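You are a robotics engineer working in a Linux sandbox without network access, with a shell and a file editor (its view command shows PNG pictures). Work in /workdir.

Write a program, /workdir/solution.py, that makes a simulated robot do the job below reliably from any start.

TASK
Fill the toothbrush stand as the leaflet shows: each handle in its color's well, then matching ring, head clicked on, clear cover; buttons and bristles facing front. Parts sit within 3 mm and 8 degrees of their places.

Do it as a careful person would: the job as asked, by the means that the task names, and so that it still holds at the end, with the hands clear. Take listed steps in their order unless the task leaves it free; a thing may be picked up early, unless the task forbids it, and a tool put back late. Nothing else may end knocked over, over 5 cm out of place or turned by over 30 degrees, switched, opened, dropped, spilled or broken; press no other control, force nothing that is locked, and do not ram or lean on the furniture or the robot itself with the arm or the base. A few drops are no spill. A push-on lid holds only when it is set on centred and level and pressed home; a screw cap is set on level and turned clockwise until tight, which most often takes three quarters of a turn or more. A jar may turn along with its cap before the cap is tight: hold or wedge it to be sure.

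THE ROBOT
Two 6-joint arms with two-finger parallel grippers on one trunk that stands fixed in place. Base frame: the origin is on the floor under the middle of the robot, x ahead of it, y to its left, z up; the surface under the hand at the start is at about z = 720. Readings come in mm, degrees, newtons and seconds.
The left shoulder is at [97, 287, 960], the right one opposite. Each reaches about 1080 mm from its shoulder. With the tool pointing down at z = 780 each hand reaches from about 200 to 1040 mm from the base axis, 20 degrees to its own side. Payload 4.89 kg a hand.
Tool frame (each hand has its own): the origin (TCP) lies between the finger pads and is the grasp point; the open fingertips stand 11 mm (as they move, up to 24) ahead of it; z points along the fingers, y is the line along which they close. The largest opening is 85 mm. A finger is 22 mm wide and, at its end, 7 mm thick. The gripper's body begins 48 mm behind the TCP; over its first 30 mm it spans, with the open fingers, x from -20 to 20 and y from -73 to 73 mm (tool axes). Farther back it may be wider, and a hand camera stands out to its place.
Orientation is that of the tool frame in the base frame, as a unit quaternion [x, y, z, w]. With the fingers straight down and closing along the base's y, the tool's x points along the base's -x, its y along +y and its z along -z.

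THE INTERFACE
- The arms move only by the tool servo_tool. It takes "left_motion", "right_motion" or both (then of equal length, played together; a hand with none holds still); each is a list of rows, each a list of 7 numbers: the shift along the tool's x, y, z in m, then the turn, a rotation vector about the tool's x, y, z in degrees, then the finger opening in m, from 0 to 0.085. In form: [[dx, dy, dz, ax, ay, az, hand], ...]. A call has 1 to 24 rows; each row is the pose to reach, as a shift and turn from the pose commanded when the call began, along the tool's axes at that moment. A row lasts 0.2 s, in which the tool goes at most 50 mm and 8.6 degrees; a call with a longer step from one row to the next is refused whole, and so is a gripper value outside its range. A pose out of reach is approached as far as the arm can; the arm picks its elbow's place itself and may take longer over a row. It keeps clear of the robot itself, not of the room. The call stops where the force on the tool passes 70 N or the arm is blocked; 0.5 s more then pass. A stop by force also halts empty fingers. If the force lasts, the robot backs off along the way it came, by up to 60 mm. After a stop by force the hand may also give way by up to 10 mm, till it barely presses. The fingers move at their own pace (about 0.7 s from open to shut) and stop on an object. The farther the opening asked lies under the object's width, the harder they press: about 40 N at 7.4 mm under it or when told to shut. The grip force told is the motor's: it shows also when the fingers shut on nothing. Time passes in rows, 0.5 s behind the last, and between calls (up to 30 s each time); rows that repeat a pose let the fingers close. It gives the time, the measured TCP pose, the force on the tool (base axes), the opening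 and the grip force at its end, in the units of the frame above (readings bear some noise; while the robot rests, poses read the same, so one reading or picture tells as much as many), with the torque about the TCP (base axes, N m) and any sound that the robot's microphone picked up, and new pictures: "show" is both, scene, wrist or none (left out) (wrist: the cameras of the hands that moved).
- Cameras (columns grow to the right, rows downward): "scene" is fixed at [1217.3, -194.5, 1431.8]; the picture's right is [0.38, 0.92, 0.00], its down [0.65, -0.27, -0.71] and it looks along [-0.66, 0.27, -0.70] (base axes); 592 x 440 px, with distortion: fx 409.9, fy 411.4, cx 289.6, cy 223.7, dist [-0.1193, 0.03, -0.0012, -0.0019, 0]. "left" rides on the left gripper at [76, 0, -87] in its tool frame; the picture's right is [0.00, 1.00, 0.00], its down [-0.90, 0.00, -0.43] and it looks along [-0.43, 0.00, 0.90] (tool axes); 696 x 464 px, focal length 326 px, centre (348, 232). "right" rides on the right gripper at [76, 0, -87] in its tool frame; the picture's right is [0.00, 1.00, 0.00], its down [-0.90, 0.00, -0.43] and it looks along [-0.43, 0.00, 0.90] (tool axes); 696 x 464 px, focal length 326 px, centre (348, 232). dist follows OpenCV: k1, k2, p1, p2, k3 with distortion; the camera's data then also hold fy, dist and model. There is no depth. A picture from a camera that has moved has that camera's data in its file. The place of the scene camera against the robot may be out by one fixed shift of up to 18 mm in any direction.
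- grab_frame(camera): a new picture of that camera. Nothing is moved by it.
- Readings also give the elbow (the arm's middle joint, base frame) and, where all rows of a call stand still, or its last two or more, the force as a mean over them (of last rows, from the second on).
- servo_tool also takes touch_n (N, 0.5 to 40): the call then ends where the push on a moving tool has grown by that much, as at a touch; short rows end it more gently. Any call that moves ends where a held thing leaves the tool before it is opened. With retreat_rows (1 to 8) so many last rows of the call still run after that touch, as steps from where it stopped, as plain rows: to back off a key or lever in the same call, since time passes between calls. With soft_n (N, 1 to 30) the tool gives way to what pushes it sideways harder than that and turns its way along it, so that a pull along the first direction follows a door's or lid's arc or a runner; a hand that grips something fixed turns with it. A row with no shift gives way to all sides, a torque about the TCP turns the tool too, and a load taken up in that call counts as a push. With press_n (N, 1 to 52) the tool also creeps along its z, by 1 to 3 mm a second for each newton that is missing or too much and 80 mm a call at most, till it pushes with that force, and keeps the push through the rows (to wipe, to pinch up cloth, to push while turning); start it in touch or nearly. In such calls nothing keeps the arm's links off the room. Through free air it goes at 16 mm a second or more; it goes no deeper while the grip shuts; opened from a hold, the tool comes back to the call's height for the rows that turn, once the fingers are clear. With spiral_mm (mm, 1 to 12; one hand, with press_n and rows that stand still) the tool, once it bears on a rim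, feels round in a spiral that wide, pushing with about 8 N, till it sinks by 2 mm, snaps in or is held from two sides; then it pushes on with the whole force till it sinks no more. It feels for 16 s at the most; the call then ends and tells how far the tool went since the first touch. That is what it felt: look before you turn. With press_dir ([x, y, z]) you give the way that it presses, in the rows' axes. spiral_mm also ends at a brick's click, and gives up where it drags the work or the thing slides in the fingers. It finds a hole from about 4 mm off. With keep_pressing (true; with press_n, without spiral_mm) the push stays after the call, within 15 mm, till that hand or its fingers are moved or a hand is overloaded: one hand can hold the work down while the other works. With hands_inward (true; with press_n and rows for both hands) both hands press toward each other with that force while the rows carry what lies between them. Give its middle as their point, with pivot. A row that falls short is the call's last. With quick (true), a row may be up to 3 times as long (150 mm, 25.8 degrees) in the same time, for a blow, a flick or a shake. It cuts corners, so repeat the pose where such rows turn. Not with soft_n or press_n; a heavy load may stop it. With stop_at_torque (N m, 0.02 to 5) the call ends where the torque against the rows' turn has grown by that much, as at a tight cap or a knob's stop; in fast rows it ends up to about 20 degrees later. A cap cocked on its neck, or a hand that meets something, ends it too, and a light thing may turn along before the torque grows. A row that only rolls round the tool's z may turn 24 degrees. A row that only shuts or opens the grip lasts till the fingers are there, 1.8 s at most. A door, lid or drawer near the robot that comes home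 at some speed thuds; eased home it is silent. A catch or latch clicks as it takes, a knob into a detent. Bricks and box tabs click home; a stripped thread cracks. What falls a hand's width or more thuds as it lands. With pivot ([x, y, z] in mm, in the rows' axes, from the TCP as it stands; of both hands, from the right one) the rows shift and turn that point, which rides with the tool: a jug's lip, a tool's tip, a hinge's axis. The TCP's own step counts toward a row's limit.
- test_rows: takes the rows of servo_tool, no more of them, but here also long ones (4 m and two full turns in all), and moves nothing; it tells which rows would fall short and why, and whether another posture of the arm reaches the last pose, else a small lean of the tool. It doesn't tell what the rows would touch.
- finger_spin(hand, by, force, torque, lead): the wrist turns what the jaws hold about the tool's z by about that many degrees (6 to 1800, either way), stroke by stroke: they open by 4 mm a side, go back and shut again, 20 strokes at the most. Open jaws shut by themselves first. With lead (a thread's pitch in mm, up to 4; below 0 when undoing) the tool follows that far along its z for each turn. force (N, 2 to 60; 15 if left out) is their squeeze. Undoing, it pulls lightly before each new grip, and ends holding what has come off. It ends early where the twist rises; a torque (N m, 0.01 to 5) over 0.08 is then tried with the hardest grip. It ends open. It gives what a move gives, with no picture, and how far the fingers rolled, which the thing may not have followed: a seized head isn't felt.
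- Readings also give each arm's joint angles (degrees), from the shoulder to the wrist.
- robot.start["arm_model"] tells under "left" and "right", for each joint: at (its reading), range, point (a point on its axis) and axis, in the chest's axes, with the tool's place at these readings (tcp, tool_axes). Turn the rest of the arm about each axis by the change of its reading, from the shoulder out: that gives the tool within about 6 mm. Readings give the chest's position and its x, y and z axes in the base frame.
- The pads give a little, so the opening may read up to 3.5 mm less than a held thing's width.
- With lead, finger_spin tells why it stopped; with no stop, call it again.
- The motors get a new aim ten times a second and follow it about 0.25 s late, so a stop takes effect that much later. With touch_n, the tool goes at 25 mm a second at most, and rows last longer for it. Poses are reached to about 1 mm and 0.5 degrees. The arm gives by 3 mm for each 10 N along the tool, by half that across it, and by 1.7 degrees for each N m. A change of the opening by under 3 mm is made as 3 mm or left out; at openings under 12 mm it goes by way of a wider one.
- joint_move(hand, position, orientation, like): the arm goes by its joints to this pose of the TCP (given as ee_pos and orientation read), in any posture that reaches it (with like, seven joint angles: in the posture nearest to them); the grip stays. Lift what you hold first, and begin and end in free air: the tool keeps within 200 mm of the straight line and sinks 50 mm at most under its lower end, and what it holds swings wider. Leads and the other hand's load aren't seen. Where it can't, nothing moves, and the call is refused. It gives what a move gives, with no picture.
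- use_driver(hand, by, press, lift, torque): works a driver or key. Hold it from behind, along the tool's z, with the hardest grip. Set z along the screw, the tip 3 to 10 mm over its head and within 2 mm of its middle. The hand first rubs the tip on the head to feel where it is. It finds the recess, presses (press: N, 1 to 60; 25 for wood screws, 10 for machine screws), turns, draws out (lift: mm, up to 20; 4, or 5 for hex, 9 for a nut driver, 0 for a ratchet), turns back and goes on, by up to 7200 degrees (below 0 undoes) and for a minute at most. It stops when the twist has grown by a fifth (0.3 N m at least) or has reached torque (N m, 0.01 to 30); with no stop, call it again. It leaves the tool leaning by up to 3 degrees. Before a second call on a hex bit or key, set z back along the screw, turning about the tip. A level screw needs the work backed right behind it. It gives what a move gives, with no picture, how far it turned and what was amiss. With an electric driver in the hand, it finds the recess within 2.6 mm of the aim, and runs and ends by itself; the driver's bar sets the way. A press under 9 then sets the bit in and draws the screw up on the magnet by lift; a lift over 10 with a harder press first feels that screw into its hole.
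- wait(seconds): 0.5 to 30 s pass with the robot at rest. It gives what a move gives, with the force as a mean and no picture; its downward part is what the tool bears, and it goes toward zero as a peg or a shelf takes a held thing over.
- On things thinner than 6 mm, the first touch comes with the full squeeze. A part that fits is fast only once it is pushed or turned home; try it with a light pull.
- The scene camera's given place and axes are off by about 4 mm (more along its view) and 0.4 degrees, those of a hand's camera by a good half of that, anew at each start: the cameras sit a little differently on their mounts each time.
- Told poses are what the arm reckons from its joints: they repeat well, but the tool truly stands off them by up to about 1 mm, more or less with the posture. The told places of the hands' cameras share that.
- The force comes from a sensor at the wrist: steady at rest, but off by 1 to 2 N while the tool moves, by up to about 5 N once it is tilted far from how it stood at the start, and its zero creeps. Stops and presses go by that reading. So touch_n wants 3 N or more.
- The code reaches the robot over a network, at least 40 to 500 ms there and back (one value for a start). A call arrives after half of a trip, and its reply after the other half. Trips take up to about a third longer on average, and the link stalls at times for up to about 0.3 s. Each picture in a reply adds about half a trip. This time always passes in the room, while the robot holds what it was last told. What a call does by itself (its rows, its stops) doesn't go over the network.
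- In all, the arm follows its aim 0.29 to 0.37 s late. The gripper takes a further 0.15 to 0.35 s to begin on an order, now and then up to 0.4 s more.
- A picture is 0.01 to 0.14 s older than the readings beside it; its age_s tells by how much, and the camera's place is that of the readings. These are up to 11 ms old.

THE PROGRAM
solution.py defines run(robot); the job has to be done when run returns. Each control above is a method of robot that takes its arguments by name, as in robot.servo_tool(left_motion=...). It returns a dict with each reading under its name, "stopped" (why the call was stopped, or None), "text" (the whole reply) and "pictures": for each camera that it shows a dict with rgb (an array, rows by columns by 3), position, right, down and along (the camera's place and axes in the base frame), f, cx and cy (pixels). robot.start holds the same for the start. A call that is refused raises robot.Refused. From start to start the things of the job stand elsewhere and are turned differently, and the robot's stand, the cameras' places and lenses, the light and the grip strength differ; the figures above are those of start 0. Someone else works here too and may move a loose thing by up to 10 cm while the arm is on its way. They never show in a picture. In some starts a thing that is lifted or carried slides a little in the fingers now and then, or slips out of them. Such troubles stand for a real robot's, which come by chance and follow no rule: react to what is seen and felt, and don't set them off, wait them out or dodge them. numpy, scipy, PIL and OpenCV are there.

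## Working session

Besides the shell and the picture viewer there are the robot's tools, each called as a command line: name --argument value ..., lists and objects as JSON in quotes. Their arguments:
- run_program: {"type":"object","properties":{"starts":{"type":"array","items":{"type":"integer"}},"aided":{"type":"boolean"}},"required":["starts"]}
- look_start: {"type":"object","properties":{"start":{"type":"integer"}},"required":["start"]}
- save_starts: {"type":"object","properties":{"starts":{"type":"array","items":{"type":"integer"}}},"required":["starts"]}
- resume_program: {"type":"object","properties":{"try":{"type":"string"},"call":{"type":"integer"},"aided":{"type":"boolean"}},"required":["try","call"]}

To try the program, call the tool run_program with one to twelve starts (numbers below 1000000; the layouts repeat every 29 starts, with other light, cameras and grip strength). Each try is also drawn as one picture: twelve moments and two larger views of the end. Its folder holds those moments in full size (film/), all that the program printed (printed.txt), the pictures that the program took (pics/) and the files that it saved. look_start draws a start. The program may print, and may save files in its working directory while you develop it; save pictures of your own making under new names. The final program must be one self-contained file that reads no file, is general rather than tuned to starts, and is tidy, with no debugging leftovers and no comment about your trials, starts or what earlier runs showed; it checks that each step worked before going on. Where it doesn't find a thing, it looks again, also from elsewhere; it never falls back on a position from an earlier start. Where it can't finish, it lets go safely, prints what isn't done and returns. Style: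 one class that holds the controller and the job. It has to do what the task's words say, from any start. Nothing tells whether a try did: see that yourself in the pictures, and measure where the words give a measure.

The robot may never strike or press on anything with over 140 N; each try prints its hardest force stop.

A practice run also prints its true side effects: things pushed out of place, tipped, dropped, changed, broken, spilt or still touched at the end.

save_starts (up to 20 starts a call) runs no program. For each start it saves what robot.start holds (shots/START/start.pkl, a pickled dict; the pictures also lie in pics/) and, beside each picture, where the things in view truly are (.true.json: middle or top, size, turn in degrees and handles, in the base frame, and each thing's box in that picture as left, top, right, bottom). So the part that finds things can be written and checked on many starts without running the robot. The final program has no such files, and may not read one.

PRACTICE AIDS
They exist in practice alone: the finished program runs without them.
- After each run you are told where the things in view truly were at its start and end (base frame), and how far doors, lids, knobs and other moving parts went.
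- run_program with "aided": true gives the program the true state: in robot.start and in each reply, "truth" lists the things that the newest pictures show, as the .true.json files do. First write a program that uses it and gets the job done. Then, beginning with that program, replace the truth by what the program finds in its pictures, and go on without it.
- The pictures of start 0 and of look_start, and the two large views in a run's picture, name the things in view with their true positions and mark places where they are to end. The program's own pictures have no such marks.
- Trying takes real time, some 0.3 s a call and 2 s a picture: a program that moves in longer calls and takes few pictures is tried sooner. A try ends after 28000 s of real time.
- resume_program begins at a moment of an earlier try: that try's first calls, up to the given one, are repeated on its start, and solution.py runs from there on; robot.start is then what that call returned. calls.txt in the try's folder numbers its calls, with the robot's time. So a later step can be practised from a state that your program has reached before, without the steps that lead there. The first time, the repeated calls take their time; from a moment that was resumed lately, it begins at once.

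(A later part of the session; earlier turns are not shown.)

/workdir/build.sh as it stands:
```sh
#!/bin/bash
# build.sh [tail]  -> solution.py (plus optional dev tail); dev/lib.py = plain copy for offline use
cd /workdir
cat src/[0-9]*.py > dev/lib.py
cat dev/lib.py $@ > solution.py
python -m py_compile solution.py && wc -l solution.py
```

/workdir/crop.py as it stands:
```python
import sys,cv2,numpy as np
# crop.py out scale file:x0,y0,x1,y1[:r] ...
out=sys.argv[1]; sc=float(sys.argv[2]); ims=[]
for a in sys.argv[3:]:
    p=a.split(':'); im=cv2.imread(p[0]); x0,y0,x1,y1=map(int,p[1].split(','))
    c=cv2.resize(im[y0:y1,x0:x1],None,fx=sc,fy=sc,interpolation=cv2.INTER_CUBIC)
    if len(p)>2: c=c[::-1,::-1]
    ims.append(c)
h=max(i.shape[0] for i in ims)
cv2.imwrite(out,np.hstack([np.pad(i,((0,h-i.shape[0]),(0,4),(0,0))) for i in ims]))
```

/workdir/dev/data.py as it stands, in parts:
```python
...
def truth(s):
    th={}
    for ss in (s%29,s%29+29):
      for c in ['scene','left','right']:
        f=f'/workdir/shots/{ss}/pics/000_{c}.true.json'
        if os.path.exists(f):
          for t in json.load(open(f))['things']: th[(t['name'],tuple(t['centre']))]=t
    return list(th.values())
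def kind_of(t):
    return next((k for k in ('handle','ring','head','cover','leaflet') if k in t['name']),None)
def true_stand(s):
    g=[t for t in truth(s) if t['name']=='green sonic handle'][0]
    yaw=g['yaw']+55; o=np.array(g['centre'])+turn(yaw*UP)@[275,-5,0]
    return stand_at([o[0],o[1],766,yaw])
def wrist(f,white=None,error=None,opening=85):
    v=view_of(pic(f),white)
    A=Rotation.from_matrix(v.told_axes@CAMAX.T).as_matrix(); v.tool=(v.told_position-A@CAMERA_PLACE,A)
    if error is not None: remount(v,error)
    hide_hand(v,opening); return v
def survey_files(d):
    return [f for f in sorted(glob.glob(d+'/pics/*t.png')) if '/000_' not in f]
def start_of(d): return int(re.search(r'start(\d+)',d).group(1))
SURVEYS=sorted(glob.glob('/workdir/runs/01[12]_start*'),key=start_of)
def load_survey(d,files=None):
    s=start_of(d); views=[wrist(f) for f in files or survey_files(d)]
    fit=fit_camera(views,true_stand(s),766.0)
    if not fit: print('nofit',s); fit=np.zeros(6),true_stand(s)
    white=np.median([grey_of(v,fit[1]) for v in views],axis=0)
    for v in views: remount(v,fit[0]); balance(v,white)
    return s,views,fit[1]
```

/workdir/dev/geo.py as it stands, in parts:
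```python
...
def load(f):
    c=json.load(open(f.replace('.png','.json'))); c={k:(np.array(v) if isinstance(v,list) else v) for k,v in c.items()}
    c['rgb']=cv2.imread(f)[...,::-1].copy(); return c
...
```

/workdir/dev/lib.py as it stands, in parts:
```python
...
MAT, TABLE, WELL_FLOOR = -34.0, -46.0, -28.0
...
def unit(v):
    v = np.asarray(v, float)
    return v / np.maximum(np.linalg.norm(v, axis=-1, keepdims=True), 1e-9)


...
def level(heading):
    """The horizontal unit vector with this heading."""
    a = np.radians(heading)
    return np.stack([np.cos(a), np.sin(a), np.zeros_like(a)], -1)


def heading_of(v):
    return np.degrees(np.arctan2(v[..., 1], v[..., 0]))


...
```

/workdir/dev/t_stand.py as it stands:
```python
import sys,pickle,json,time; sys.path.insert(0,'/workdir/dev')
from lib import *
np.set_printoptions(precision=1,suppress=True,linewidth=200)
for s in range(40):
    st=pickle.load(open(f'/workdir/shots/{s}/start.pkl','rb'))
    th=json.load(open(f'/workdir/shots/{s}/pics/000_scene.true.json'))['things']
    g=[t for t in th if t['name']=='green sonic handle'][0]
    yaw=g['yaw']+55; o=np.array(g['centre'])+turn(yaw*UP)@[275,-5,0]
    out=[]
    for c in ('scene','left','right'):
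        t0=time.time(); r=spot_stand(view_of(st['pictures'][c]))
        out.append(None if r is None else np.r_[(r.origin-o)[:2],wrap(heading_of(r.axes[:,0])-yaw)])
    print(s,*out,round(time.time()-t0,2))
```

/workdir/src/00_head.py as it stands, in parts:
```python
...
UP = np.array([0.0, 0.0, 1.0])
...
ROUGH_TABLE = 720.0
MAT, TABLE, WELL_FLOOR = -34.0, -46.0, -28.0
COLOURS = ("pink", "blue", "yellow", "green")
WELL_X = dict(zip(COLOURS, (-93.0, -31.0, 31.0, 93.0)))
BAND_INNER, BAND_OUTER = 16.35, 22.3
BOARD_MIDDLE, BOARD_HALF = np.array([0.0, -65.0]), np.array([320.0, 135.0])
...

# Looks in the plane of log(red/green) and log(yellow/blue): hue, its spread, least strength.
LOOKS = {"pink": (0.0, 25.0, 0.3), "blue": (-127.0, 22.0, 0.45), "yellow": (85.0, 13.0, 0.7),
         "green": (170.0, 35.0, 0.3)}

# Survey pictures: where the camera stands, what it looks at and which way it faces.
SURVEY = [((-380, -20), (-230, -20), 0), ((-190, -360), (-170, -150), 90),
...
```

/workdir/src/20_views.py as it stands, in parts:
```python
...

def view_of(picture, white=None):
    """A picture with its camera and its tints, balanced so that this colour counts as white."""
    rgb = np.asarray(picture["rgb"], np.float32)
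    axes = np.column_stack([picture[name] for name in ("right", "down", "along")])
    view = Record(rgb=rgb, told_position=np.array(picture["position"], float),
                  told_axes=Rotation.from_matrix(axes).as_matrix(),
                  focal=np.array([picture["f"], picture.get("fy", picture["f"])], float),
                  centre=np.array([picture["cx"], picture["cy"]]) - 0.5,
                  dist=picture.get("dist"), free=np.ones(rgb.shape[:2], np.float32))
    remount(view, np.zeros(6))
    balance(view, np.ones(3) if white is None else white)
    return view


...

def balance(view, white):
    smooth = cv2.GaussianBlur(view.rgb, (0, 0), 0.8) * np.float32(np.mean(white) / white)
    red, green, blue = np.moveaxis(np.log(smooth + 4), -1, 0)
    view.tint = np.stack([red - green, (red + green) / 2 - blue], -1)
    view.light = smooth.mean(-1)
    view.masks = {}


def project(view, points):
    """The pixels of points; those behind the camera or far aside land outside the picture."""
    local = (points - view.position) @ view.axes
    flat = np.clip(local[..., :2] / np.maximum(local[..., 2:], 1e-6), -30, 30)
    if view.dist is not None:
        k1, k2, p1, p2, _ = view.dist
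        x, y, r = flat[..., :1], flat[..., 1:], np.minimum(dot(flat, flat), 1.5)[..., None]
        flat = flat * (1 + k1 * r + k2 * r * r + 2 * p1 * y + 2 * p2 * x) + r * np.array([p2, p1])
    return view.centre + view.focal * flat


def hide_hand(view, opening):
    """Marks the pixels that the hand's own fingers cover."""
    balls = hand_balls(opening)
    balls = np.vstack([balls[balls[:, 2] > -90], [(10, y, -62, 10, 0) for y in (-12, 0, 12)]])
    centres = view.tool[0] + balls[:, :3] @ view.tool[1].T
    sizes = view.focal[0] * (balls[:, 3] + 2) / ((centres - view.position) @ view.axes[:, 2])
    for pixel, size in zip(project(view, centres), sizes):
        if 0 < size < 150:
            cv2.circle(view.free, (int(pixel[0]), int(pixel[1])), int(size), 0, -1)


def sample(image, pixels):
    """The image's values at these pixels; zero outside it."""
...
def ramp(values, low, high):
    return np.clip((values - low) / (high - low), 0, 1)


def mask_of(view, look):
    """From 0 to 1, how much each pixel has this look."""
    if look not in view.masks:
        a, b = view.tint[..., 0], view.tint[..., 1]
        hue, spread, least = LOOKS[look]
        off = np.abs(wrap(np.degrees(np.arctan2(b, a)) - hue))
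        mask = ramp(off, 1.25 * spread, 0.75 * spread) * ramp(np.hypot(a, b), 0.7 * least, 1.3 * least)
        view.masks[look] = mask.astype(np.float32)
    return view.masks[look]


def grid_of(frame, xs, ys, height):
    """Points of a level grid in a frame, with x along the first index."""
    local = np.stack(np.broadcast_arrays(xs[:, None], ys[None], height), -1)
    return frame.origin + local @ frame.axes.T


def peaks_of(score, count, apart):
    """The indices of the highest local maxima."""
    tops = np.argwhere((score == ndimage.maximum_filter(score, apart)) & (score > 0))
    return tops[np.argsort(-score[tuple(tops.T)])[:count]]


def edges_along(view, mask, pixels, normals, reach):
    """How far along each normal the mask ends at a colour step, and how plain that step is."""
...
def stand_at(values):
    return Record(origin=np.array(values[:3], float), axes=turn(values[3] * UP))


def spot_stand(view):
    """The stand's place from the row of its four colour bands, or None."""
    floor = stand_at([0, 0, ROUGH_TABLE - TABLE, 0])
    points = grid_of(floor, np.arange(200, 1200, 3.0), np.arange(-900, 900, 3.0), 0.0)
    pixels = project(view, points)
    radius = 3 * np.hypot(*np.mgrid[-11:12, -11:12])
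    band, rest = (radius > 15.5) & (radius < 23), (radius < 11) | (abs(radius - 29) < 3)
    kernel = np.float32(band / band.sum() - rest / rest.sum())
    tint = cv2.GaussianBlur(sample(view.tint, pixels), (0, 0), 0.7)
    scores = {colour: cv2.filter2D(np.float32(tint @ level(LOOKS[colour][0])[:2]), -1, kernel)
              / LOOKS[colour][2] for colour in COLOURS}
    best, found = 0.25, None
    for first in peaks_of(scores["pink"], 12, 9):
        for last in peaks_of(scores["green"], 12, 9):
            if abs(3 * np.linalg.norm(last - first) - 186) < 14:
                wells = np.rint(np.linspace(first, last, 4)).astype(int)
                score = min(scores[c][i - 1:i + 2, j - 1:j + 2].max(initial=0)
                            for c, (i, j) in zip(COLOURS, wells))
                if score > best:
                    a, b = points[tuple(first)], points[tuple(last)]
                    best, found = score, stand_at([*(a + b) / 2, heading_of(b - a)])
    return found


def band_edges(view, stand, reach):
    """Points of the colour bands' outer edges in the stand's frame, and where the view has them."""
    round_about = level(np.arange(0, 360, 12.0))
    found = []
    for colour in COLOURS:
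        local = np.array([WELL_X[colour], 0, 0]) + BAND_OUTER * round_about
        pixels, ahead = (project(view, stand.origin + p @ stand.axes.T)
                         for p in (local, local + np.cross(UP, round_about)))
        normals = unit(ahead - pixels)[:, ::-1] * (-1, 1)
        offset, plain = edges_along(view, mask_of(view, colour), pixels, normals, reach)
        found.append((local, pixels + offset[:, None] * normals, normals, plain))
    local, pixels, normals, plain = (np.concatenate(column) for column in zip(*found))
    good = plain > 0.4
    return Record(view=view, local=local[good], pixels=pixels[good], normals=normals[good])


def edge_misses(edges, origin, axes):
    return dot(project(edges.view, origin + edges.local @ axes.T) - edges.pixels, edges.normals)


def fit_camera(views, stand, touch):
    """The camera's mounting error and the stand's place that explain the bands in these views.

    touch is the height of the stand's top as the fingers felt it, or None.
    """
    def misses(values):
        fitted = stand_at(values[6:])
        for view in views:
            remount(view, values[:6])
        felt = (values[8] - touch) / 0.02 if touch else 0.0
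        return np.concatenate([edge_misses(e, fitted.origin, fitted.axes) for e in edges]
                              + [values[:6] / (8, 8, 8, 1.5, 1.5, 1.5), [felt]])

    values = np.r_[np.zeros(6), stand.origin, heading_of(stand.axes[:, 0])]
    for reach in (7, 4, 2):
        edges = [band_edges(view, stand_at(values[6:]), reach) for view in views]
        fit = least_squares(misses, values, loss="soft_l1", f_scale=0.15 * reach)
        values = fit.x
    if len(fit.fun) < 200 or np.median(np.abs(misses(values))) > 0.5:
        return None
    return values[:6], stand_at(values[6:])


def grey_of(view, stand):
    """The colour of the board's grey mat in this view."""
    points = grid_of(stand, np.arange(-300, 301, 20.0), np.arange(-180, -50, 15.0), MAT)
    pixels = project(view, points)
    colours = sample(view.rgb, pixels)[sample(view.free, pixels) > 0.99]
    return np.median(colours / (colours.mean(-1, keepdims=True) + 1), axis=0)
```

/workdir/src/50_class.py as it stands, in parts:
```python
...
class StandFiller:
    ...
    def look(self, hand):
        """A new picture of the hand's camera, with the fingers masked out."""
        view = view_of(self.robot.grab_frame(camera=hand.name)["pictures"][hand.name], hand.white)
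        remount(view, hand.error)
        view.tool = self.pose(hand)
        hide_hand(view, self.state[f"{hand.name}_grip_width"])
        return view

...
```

View /workdir/pics/m.png

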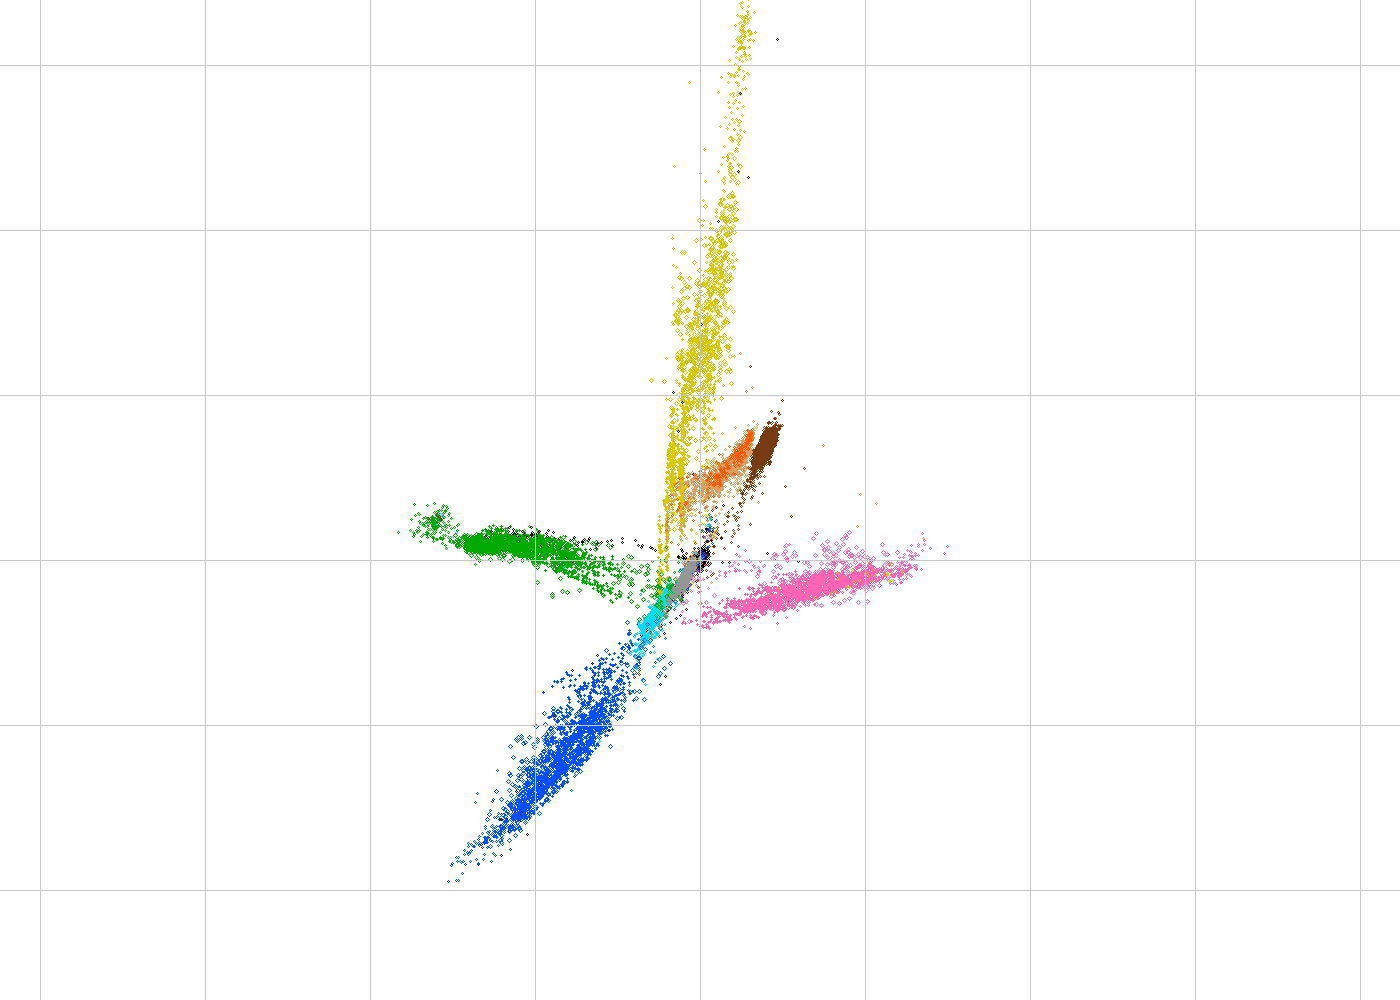

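View /workdir/pics/m2.png

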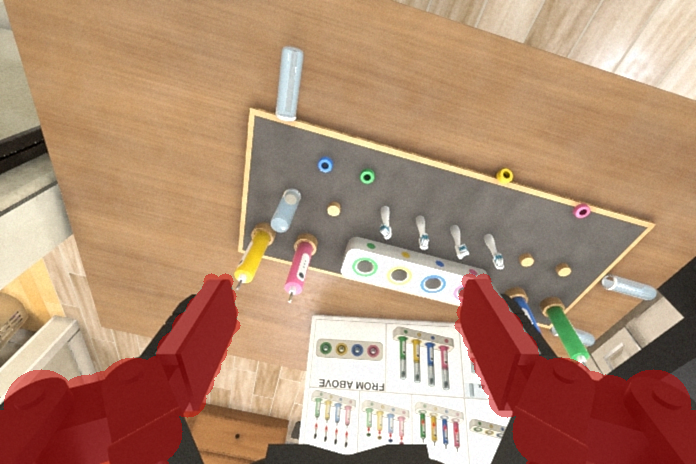

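```bash
cd /workdir; python - <<'EOF'
s=open('src/20_views.py').read()
s=s.replace('''def view_of(picture, white=None):
    """A picture with its camera and its tints, balanced so that this colour counts as white."""''','''def view_of(picture, grey=None):
    """A picture with its camera and its tints, balanced so that this colour counts as neutral."""''')
s=s.replace("balance(view, np.ones(3) if white is None else white)","balance(view, np.full(3, 90.0) if grey is None else grey)")
i=s.index("def balance"); j=s.index("def project")
s=s[:i]+'''def balance(view, grey):
    """Works out the tints and the brightness against this grey. Burnt-out white stays neutral."""
    relative = np.minimum(view.rgb / np.float32(grey), np.float32(250 / max(grey)))
    smooth = cv2.GaussianBlur(relative, (0, 0), 0.8)
    red, green, blue = np.moveaxis(np.log(smooth + 0.04), -1, 0)
    view.tint = np.stack([red - green, (red + green) / 2 - blue], -1)
    view.light = smooth.mean(-1)
    view.masks = {}


'''+s[j:]
i=s.index("def mask_of"); j=s.index("def grid_of")
s=s[:i]+'''def mask_of(view, look):
    """From 0 to 1, how much each pixel has the look of a colour or a material."""
    if look not in view.masks:
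        red, yellow = view.tint[..., 0], view.tint[..., 1]
        strength = np.hypot(red, yellow)
        view.masks[look] = np.float32({
            "pink": lambda: ramp(red - 1.2 * np.maximum(yellow, 0), 0.08, 0.22),
            "blue": lambda: ramp(np.minimum(-yellow, red - 2 * yellow), 0.28, 0.42),
            "yellow": lambda: ramp(yellow - 1.5 * abs(red), 0.22, 0.42),
            "green": lambda: ramp(-red - abs(yellow), 0.08, 0.22),
            "teal": lambda: ramp(np.minimum(-red, -4 * yellow), 0.2, 0.45),
            "paint": lambda: ramp(strength, 0.04, 0.12),
            "paper": lambda: ramp(strength, 0.2, 0.12) * ramp(view.light, 0.75, 1.0),
            "head": lambda: ramp(red + yellow, 0.2, 0.1) * ramp(strength, 0.3, 0.2)
            * ramp(view.light, 1.1, 1.45),
            "cover": lambda: ramp(-red - yellow, 0.07, 0.17) * ramp(strength, 0.55, 0.4)
            * ramp(abs(red - yellow), 0.25, 0.15) * ramp(view.light, 0.55, 0.8)}[look]())
    return view.masks[look]


'''+s[j:]
s=s.replace('''    balls = np.vstack([balls[balls[:, 2] > -90], [(10, y, -62, 10, 0) for y in (-12, 0, 12)]])''','''    rest = [(25, y, -68, 9, 0) for y in (-12, 0, 12)]
    rest += [(6, side * (opening / 2 + 12), z, 6, 0) for side in (-1, 1) for z in (-2, -12, -22)]
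    balls = np.vstack([balls[balls[:, 2] > -90], rest])''')
s=s.replace('''    scores = {colour: cv2.filter2D(np.float32(tint @ level(LOOKS[colour][0])[:2]), -1, kernel)
              / LOOKS[colour][2] for colour in COLOURS}
    best, found = 0.25, None''','''    scores = {colour: cv2.filter2D(np.float32(tint @ level(HUES[colour])[:2]), -1, kernel)
              for colour in COLOURS}
    best, found = 0.06, None''')
s=s.replace('''                score = min(scores[c][i - 1:i + 2, j - 1:j + 2].max(initial=0)
                            for c, (i, j) in zip(COLOURS, wells))''','''                score = np.prod([scores[c][i - 1:i + 2, j - 1:j + 2].max(initial=0)
                                 for c, (i, j) in zip(COLOURS, wells)]) ** 0.25''')
i=s.index("def band_edges"); j=s.index("def edge_misses")
s=s[:i]+'''def band_edges(view, stand, reach):
    """Points of the colour bands' edges in the stand's frame, and where the view has them."""
    outward = level(np.arange(0, 360, 12.0))
    found = []
    for x, (radius, side) in product(WELL_X.values(), ((BAND_OUTER, 1), (BAND_INNER, -1))):
        local = np.array([x, 0, 0]) + radius * outward
        pixels, ahead = (project(view, stand.origin + p @ stand.axes.T)
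                         for p in (local, local + np.cross(UP, outward)))
        normals = side * unit(ahead - pixels)[:, ::-1] * (-1, 1)
        offset, plain = edges_along(view, mask_of(view, "paint"), pixels, normals, reach)
        found.append((local, pixels + offset[:, None] * normals, normals, plain))
    local, pixels, normals, plain = (np.concatenate(column) for column in zip(*found))
    good = plain > 0.3
    return Record(view=view, local=local[good], pixels=pixels[good], normals=normals[good])


'''+s[j:]
s=s.replace('''    return np.median(colours / (colours.mean(-1, keepdims=True) + 1), axis=0)''','''    return np.median(colours, axis=0) + 1''')
open('src/20_views.py','w').write(s)
s=open('src/00_head.py').read()
i=s.index('# Looks in'); j=s.index('# Survey pictures')
s=s[:i]+'''# The colours' directions in the plane of log(red/green) and log(yellow/blue).
HUES = {"pink": -5.0, "blue": -127.0, "yellow": 88.0, "green": 174.0}

'''+s[j:]
open('src/00_head.py','w').write(s)
s=open('src/50_class.py').read()
s=s.replace("hand.white","hand.grey").replace("white=None","grey=None")
open('src/50_class.py','w').write(s)
EOF
./build.sh; cd dev; python t_stand.py | awk '{print}' | cut -c1-90 | sed -n '1~3p'; cat > t_cal.py <<'EOF'
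from data import *
for d in SURVEYS:
    s=start_of(d); views=[wrist(f) for f in survey_files(d)]; T=true_stand(s)
    sp=[spot_stand(v) for v in views]
    print(s,[None if r is None else int(np.linalg.norm(r.origin-T.origin)) for r in sp],end=' ')
    r=next(filter(None,sp))
    g=np.median([grey_of(v,r) for v in views],axis=0)
    for v in views: balance(v,g)
    f=fit_camera(views,r,None); print(f[0],f[1].origin-T.origin,[int(grey_of(v,r).mean()) for v in views])
EOF
python t_cal.py
```

```text
658 solution.py
0 [  9. -14.   0.] [0.  2.5 0.9] [4.5 7.  0. ] 0.13
3 [ 3.  -3.5 -0.9] [ 3. -2.  0.] [ 0. -2.  0.] 0.13
6 [ 3. -5.  0.] [ 3. -2.  0.] None 0.13
9 [-1.5 15.   0. ] [ 1.5 -1.5 -0.9] [ 171.   -97.5 -112.8] 0.13
12 [-13.5  17.    0. ] [ 3. -1.  0.] [ 166.5 -101.5 -117. ] 0.12
15 [-1.5 -3.   0. ] None [ 3. -3.  0.] 0.12
18 [-0.5  8.   0. ] [ 1. -1.  0.] [-186.5   21.5  168.3] 0.12
21 [-1.5  6.   0. ] [-1.5  0.   0. ] [0. 3. 0.] 0.13
24 [0. 3. 0.] [ 0. -3.  0.] [1.5 3.  0. ] 0.12
27 [-10.5   7.    0. ] [ 0.  -0.5 -0.9] [4.5 2.5 0.9] 0.14
30 [ 3.   1.5 -0.9] [0. 0. 0.] [-4.5 -3.   0. ] 0.13
33 [-13.5  16.    0. ] None [-160.5  109.  -106.9] 0.12
36 [7.5 8.  0. ] [3. 2. 0.] [0. 2. 0.] 0.12
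39 [-1.5  0.5 -0.9] [1.5 0.5 0.9] [ 186.    27.5 -164.2] 0.12
0 [2, 3, 3, 5, 3, 2, 1] [-4.66 -1.67 -0.7  -0.34  0.23  0.18] [-0.13 -0.21  0.01] [101, 106, 103, 105, 98, 105, 104]
3 [2, 184, None, 1, None, 2, 1] [-0.62 -2.65 -1.35 -0.4   0.22  0.23] [0.27 0.28 2.34] [117, 123, 113, 118, 129, 117, 123]
5 [4, 4, 264, 3, 1, 3, 3] [ 0.97 -0.94 -3.04 -0.46  0.01 -0.26] [-0.91 -1.    2.05] [98, 107, 105, 92, 90, 95, 104]
10 [3, 1, None, 2, 1, 3, 4] [ 0.97 -2.77 -3.29 -0.24 -0.03 -0.48] [ 0.87 -0.2   2.  ] [98, 103, 105, 96, 95, 97, 101]
12 [1, 1, 264, 3, 1, 1, 0] Traceback (most recent call last):
  File "/workdir/dev/t_cal.py", line 9, in <module>
    f=fit_camera(views,r,None); print(f[0],f[1].origin-T.origin,[int(grey_of(v,r).mean()) for v in views])
                                      ~^^^
TypeError: 'NoneType' object is not subscriptable
```

```bash
cd /workdir/dev; cat > t_w.py <<'EOF'
from data import *
for d in SURVEYS:
    s=start_of(d); views=[wrist(f) for f in survey_files(d)]; T=true_stand(s)
    def med(p):
        return np.median(np.vstack([sample(v.rgb,project(v,p))[sample(v.free,project(v,p))>.99] for v in views]),axis=0)
    top=med(grid_of(T,np.array([-124.,-62,0,62,124]),np.array([-20.,0,20]),0.)); mat=med(grid_of(T,np.arange(-300,301,20.),np.arange(-180,-50,15.),MAT))
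    cov=med(np.array([t['centre'] for t in truth(s) if kind_of(t)=='cover']))
    print(s,top,mat,cov,np.log(top/mat)-np.log(top/mat).mean())
EOF
python t_w.py; cd ..; python crop.py pics/m.png 3 runs/012_start12/pics/022_right.png:230,20,450,300 runs/012_start21/pics/014_right.png:250,150,450,430 runs/012_start3/pics/022_right.png:230,20,450,300
```

```text
0 [254.9  254.97 254.93] [108.21 102.43  97.04] [159.   170.75 175.25] [-0.05  0.    0.05]
3 [254.83 254.78 254.79] [126.93 116.94 110.75] [189.95 197.04 199.32] [-0.07  0.01  0.06]
5 [254.14 254.18 252.69] [106.81  97.59  87.97] [162.73 172.11 170.2 ] [-0.09 -0.    0.1 ]
10 [242.49 242.58 245.86] [108.15  97.16  89.57] [181.85 189.05 189.69] [-0.1  0.   0.1]
12 [235.48 245.11 252.96] [111.6  102.49  92.02] [176.47 190.58 193.5 ] [-0.13 -0.    0.13]
14 [254.82 254.78 254.31] [98.56 93.04 85.56] [171.84 186.85 189.46] [-0.07 -0.01  0.07]
18 [254.   249.78 236.38] [91.97 83.29 74.9 ] [165.22 171.78 172.24] [-0.07  0.01  0.06]
19 [254.04 253.93 253.8 ] [105.25  98.    90.81] [176.69 192.53 200.62] [-0.07 -0.    0.07]
20 [181.68 188.15 191.16] [84.78 82.79 74.89] [148.19 164.89 169.09] [-0.08 -0.02  0.1 ]
21 [254.61 254.68 254.51] [134.62 121.62 108.  ] [201. 211. 204.] [-0.11 -0.01  0.11]
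25 [173.58 169.7  152.41] [60.79 55.61 46.62] [113.22 120.65 117.03] [-0.07 -0.    0.07]
26 [254.16 254.39 254.27] [121.   114.52 106.97] [203.44 211.48 216.67] [-0.06 -0.    0.06]
```

View /workdir/pics/m.png

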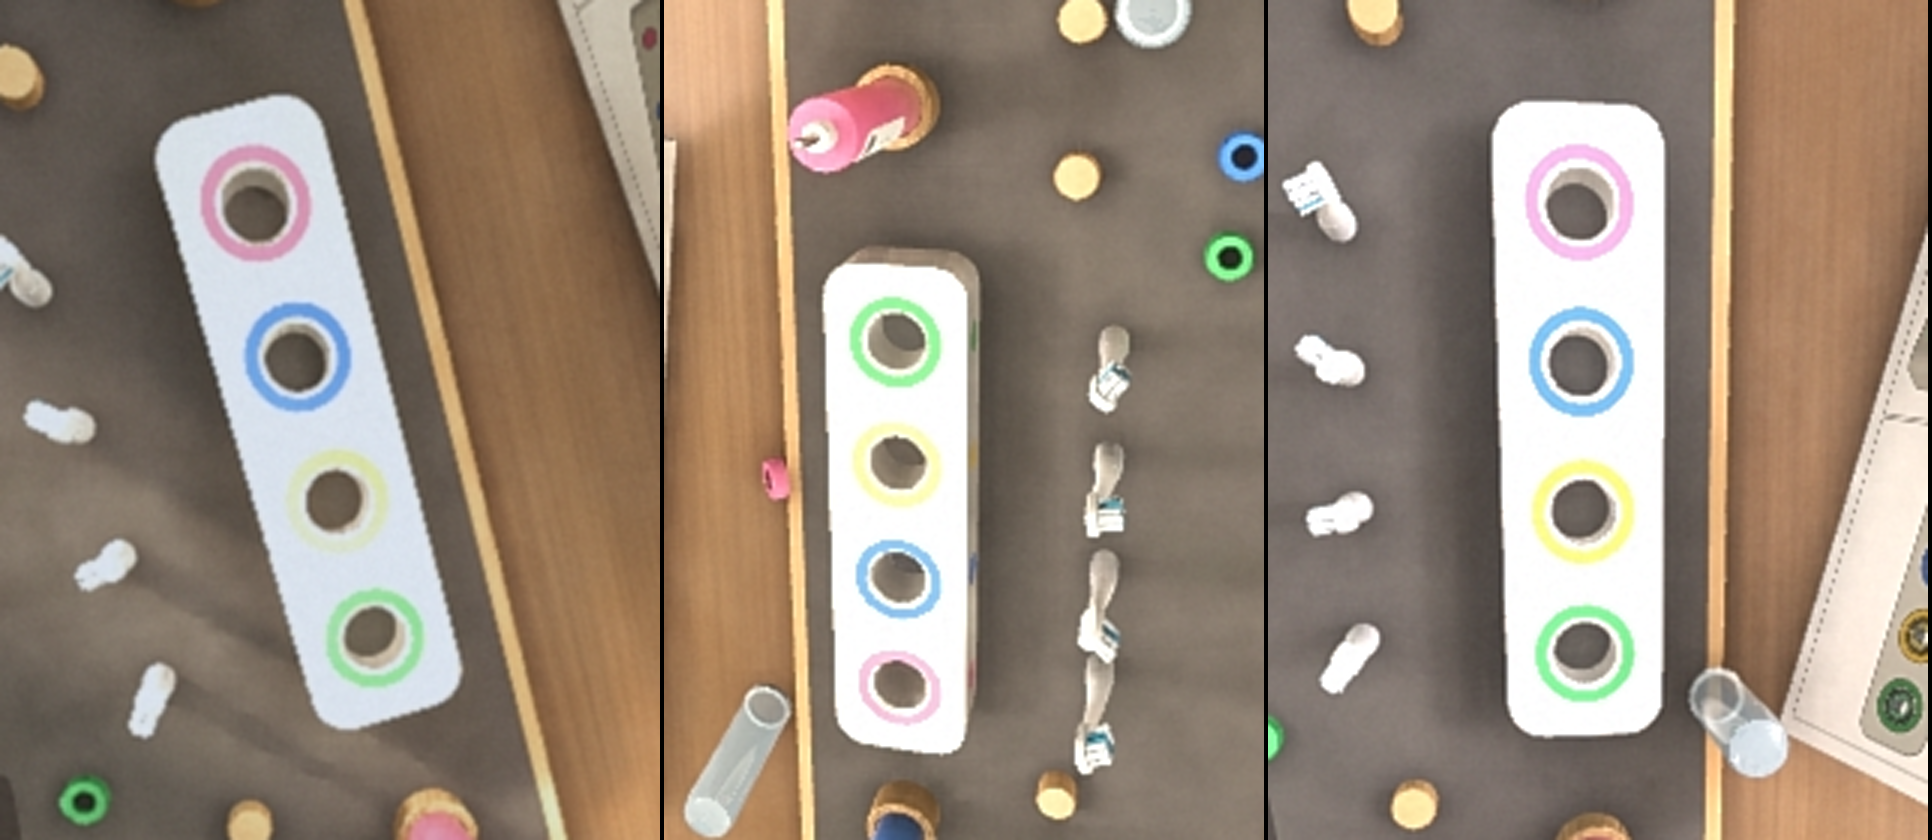

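```bash
cd /workdir; python - <<'EOF'
s=open('src/20_views.py').read()
s=s.replace('''def view_of(picture, grey=None):
    """A picture with its camera and its tints, balanced so that this colour counts as neutral."""''','''def view_of(picture, tones=PLAIN_TONES):
    """A picture with its camera and its tints."""''')
s=s.replace("balance(view, np.full(3, 90.0) if grey is None else grey)","balance(view, tones)")
s=s.replace('''def balance(view, grey):
    """Works out the tints and the brightness against this grey. Burnt-out white stays neutral."""
    relative = np.minimum(view.rgb / np.float32(grey), np.float32(250 / max(grey)))
    smooth = cv2.GaussianBlur(relative, (0, 0), 0.8)
''','''def balance(view, tones):
    """Works out tints and brightness so that the mat's grey and burnt-out white are neutral."""
    grey, white = np.float32(tones)
    smooth = cv2.GaussianBlur(np.minimum(view.rgb / grey, min(white / grey)), (0, 0), 0.8)
''')
i=s.index("def grey_of")
s=s[:i]+'''def tones_of(views, stand):
    """The colours that the board's grey mat and the stand's white top have in these views."""
    mat = grid_of(stand, np.arange(-300, 301, 20.0), np.arange(-180, -50, 15.0), MAT)
    top = grid_of(stand, np.arange(-62, 63, 62.0), np.arange(-24, 25, 6.0), 0.0)
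    tones = []
    for points in (mat, top):
        seen = [(view, project(view, points)) for view in views]
        colours = [sample(view.rgb, pixels)[sample(view.free, pixels) > 0.99] for view, pixels in seen]
        tones.append(np.median(np.vstack(colours), axis=0) + 1)
    return np.array(tones)
'''
i=s.index("def spot_stand"); j=s.index("def band_edges")
s=s[:i]+'''def spot_stand(views):
    """The stand's place from the plainest row of its four colour bands, or None."""
    floor = stand_at([0, 0, ROUGH_TABLE - TABLE, 0])
    points = grid_of(floor, np.arange(200, 1200, 3.0), np.arange(-900, 900, 3.0), 0.0)
    radius = 3 * np.hypot(*np.mgrid[-11:12, -11:12])
    band, rest = (radius > 15.5) & (radius < 23), (radius < 11) | (abs(radius - 29) < 3)
    kernel = np.float32(band / band.sum() - rest / rest.sum())
    best, found = 0.13, None
    for view in views:
        tint = cv2.GaussianBlur(sample(view.tint, project(view, points)), (0, 0), 0.7)
        scores = {colour: cv2.filter2D(np.float32(tint @ level(HUES[colour])[:2]), -1, kernel)
                  for colour in COLOURS}
        for first, last in product(peaks_of(scores["pink"], 12, 9), peaks_of(scores["green"], 12, 9)):
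            if abs(3 * np.linalg.norm(last - first) - 186) < 14:
                wells = np.rint(np.linspace(first, last, 4)).astype(int)
                each = [scores[colour][i - 1:i + 2, j - 1:j + 2].max(initial=0)
                        for colour, (i, j) in zip(COLOURS, wells)]
                score = min(np.prod(each) ** 0.25, 3 * min(each))
                if score > best:
                    a, b = points[tuple(first)], points[tuple(last)]
                    best, found = score, stand_at([*(a + b) / 2, heading_of(b - a)])
                    found.score=score
    return found


'''+s[j:]
open('src/20_views.py','w').write(s)
s=open('src/00_head.py').read()
s=s.replace('''"green": 174.0}
''','''"green": 174.0}
PLAIN_TONES = ((90, 90, 90), (255, 255, 255))
''')
open('src/00_head.py','w').write(s)
s=open('dev/data.py').read()
s=s.replace("white=None,error","white=PLAIN_TONES,error")
i=s.index("def load_survey")
s=s[:i]+'''def load_survey(d,files=None):
    s=start_of(d); views=[wrist(f) for f in files or survey_files(d)]
    tones=tones_of(views,true_stand(s))
    for v in views: balance(v,tones)
    fit=fit_camera(views,true_stand(s),766.0)
    return s,views,fit[1]
'''
open('dev/data.py','w').write(s)
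EOF
./build.sh; cd dev; cat > t_cal.py <<'EOF'
from data import *
T_=[];F_=[]
for s in range(40):
    st=pickle.load(open(f'/workdir/shots/{s}/start.pkl','rb'))
    for c in ('scene','left','right'):
        r=spot_stand([view_of(st['pictures'][c])])
        if r: (T_ if np.linalg.norm(r.origin-true_stand(s).origin)<50 else F_).append(r.score)
print(len(T_),np.sort(T_)[:20],F_)
for d in SURVEYS:
    s=start_of(d); views=[wrist(f) for f in survey_files(d)]; T=true_stand(s)
    sp=[spot_stand([v]) for v in views]
    print(s,[None if r is None else (int(np.linalg.norm(r.origin-T.origin)),round(float(r.score),2)) for r in sp],end=' ')
    r=spot_stand(views)
    g=tones_of(views,r)
    for v in views: balance(v,g)
    f=fit_camera(views,r,None); print(f[0],f[1].origin-T.origin)
EOF
python t_cal.py
```

```text
664 solution.py
98 [0.13 0.16 0.18 0.19 0.2  0.21 0.21 0.22 0.23 0.23 0.23 0.23 0.24 0.24 0.24 0.25 0.25 0.25 0.26 0.26] []
0 [(2, 0.25), (3, 0.22), (3, 0.25), (5, 0.26), (3, 0.31), (2, 0.3), (1, 0.27)] [-4.52 -1.86 -0.9  -0.37  0.21  0.18] [-0.15 -0.19  0.14]
3 [(2, 0.18), None, None, (1, 0.21), None, (2, 0.23), (1, 0.18)] [-0.7  -2.89 -1.31 -0.43  0.23  0.21] [0.26 0.27 2.31]
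5 [(4, 0.26), (4, 0.2), None, (3, 0.3), (1, 0.33), (3, 0.32), (3, 0.27)] [ 0.95 -0.86 -3.08 -0.45  0.01 -0.27] [-0.92 -1.01  2.05]
10 [(3, 0.23), (1, 0.19), None, (2, 0.24), (1, 0.27), (3, 0.26), (4, 0.23)] [ 0.84 -2.84 -3.23 -0.25 -0.02 -0.47] [ 0.9  -0.21  2.08]
12 [(1, 0.15), (1, 0.15), None, (3, 0.15), (1, 0.18), (1, 0.17), (0, 0.16)] [ 0.12  0.6  -2.13 -0.17 -0.05  0.19] [ 0.22 -1.24  1.51]
14 [(2, 0.29), (3, 0.26), None, (1, 0.3), (2, 0.32), (2, 0.37), (3, 0.31)] [-2.63 -2.77  3.63 -0.35 -0.01 -0.06] [-0.66  0.4  -1.03]
18 [(5, 0.32), (2, 0.32), (4, 0.31), (3, 0.37), (4, 0.42), (1, 0.41), (4, 0.36)] [ 1.09 -1.56  1.97  0.02 -0.23  0.08] [-0.71 -1.31  1.49]
19 [(4, 0.24), (3, 0.22), None, (4, 0.24), (4, 0.31)] [ 0.06  0.07 -2.87 -0.27 -0.14  0.05] [ 0.65  0.33 -0.97]
20 [(3, 0.21), (3, 0.19), None, (1, 0.23), (3, 0.24), (3, 0.23), (6, 0.21)] [ 2.88 -2.69 -6.1  -0.07 -0.32  0.03] [ 0.3  -1.08  2.  ]
21 [None, None, None, None, (3, 0.2), None, None] [ 0.25  1.13  0.74 -0.11  0.18 -0.14] [0.46 1.58 2.27]
25 [(1, 0.31), (4, 0.31), None, (4, 0.33), (2, 0.37), (0, 0.4), (2, 0.35)] [-0.25 -0.21 -1.88  0.11  0.12 -0.11] [-1.3   0.17  0.89]
26 [(1, 0.17), None, None, (1, 0.2), (1, 0.26), (0, 0.21), (3, 0.22)] [ 0.06 -0.96 -0.75 -0.18 -0.19  0.07] [0.01 0.12 1.19]
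```

```bash
cd /workdir; python - <<'EOF'
s=open('src/20_views.py').read()
s=s.replace('''def spot_stand(views):''','''def spot_stand(views, least):''').replace("best, found = 0.13, None","best, found = least, None").replace("                    found.score=score\n","")
s=s.replace('''    for x, (radius, side) in product(WELL_X.values(), ((BAND_OUTER, 1), (BAND_INNER, -1))):
        local = np.array([x, 0, 0]) + radius * outward''','''    for x in WELL_X.values():
        local = np.array([x, 0, 0]) + BAND_RADIUS * outward''').replace("normals = side * unit(","normals = unit(").replace("colour bands' edges","colour bands' outer edges")
s=s.replace('''        fitted = stand_at(values[6:])
        for view''','''        fitted, bloom = stand_at(values[6:]), values[10]
        for view''').replace("fitted.axes) for e in edges]","fitted.axes) + bloom for e in edges]").replace("heading_of(stand.axes[:, 0])]\n    for reach","heading_of(stand.axes[:, 0]), 0]\n    for reach")
s=s.replace("    return values[:6], stand_at(values[6:])","    print(values[10],np.median(np.abs(misses(values))),len(fit.fun))\n    return values[:6], stand_at(values[6:])")
open('src/20_views.py','w').write(s)
s=open('src/00_head.py').read()
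s=s.replace("BAND_INNER, BAND_OUTER = 16.35, 22.3","BAND_RADIUS = 22.3")
open('src/00_head.py','w').write(s)
EOF
./build.sh; cd dev; cat > t_cal.py <<'EOF'
from data import *
for d in SURVEYS:
    s=start_of(d); views=[wrist(f) for f in survey_files(d)]; T=true_stand(s)
    r=spot_stand(views,.06)
    g=tones_of(views,r)
    for v in views: balance(v,g)
    f=fit_camera(views,r,None); print(s,f[0],f[1].origin-T.origin)
EOF
python t_cal.py | paste - -; cd ..; sed -i '/print(values\[10\]/d' src/20_views.py
```

```text
664 solution.py
-0.2299868578610165 0.10545326031305922 828	0 [-4.51 -0.07 -0.15 -0.15  0.21  0.19] [-0.03 -0.2  -0.49]
-0.39969790703181524 0.1280552093114303 820	3 [-0.3  -0.48 -0.75 -0.14  0.18  0.22] [0.36 0.41 1.16]
-0.1593309151213216 0.11509924742917634 828	5 [ 0.96  0.48 -2.81 -0.29  0.01 -0.25] [-0.86 -1.02  1.78]
-0.15423136181968336 0.10494329482596457 817	10 [ 0.87 -1.46 -2.67 -0.08 -0.02 -0.47] [ 0.95 -0.2   1.57]
-0.22476575242379915 0.12831345486991624 570	12 [ 0.27  2.54 -2.33  0.03 -0.06  0.22] [ 0.11 -1.41  1.64]
-0.2070000482191644 0.10619374848752484 807	14 [-2.71 -1.24  4.11 -0.18  0.   -0.06] [-0.51  0.43 -1.33]
-0.10568028981737637 0.09724047307021974 830	18 [ 1.08 -0.38  2.15  0.15 -0.23  0.08] [-0.68 -1.35  1.48]
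-0.22758255455530874 0.09989319478467151 565	19 [-0.77  2.7  -3.83 -0.09 -0.05  0.11] [0.55 0.02 0.81]
-0.16421817313966963 0.13075344561760918 812	20 [ 3.11 -1.01 -5.76  0.13 -0.35  0.02] [ 0.33 -1.11  1.46]
-0.27239128941773366 0.1749918257361543 649	21 [ 0.37  2.27  1.37  0.05  0.17 -0.11] [0.43 1.72 1.39]
-0.11652273563163269 0.07602693092908612 815	25 [-0.55  0.95 -0.93  0.28  0.15 -0.11] [-1.23  0.13  0.22]
-0.3525145839920258 0.13083192303198538 824	26 [ 0.49  1.53 -0.28  0.11 -0.24  0.1 ] [ 0.07 -0.08  0.76]
```

```bash
cd /workdir; python crop.py pics/m.png 3.2 runs/005_start0/pics/007_right.png:0,10,110,280 runs/005_start0/pics/007_right.png:200,90,290,300 runs/005_start0/pics/006_right.png:180,140,270,320 runs/005_start0/pics/006_right.png:440,140,530,320 runs/004_start0/pics/010_right.png:100,20,330,110;  python crop.py pics/m2.png 4 $(for f in $(ls runs/010_start3/pics/*_right.png | tail -4); do echo $f:290,90,410,330; done); ls runs/010_start3/pics/*_right.png runs/007_start0/pics/*.png runs/009_start0/pics/*.png | tr '\n' ' '
```

```text
runs/007_start0/pics/059_right.png runs/007_start0/pics/060_scene.png runs/007_start0/pics/080_scene.png runs/007_start0/pics/081_scene.png runs/007_start0/pics/083_right.png runs/007_start0/pics/084_scene.png runs/007_start0/pics/085_scene.png runs/007_start0/pics/087_right.png runs/007_start0/pics/093_right.png runs/007_start0/pics/094_right.png runs/007_start0/pics/101_right.png runs/007_start0/pics/102_scene.png runs/007_start0/pics/103_right.png runs/007_start0/pics/104_scene.png runs/009_start0/pics/036_right.png runs/009_start0/pics/039_right.png runs/009_start0/pics/045_right.png runs/009_start0/pics/049_scene.png runs/009_start0/pics/054_right.png runs/009_start0/pics/069_scene.png runs/009_start0/pics/070_scene.png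 runs/009_start0/pics/073_right.png runs/009_start0/pics/074_scene.png runs/009_start0/pics/075_scene.png runs/009_start0/pics/077_right.png runs/010_start3/pics/000_right.png runs/010_start3/pics/026_right.png runs/010_start3/pics/027_right.png runs/010_start3/pics/031_right.png runs/010_start3/pics/032_right.png 
```

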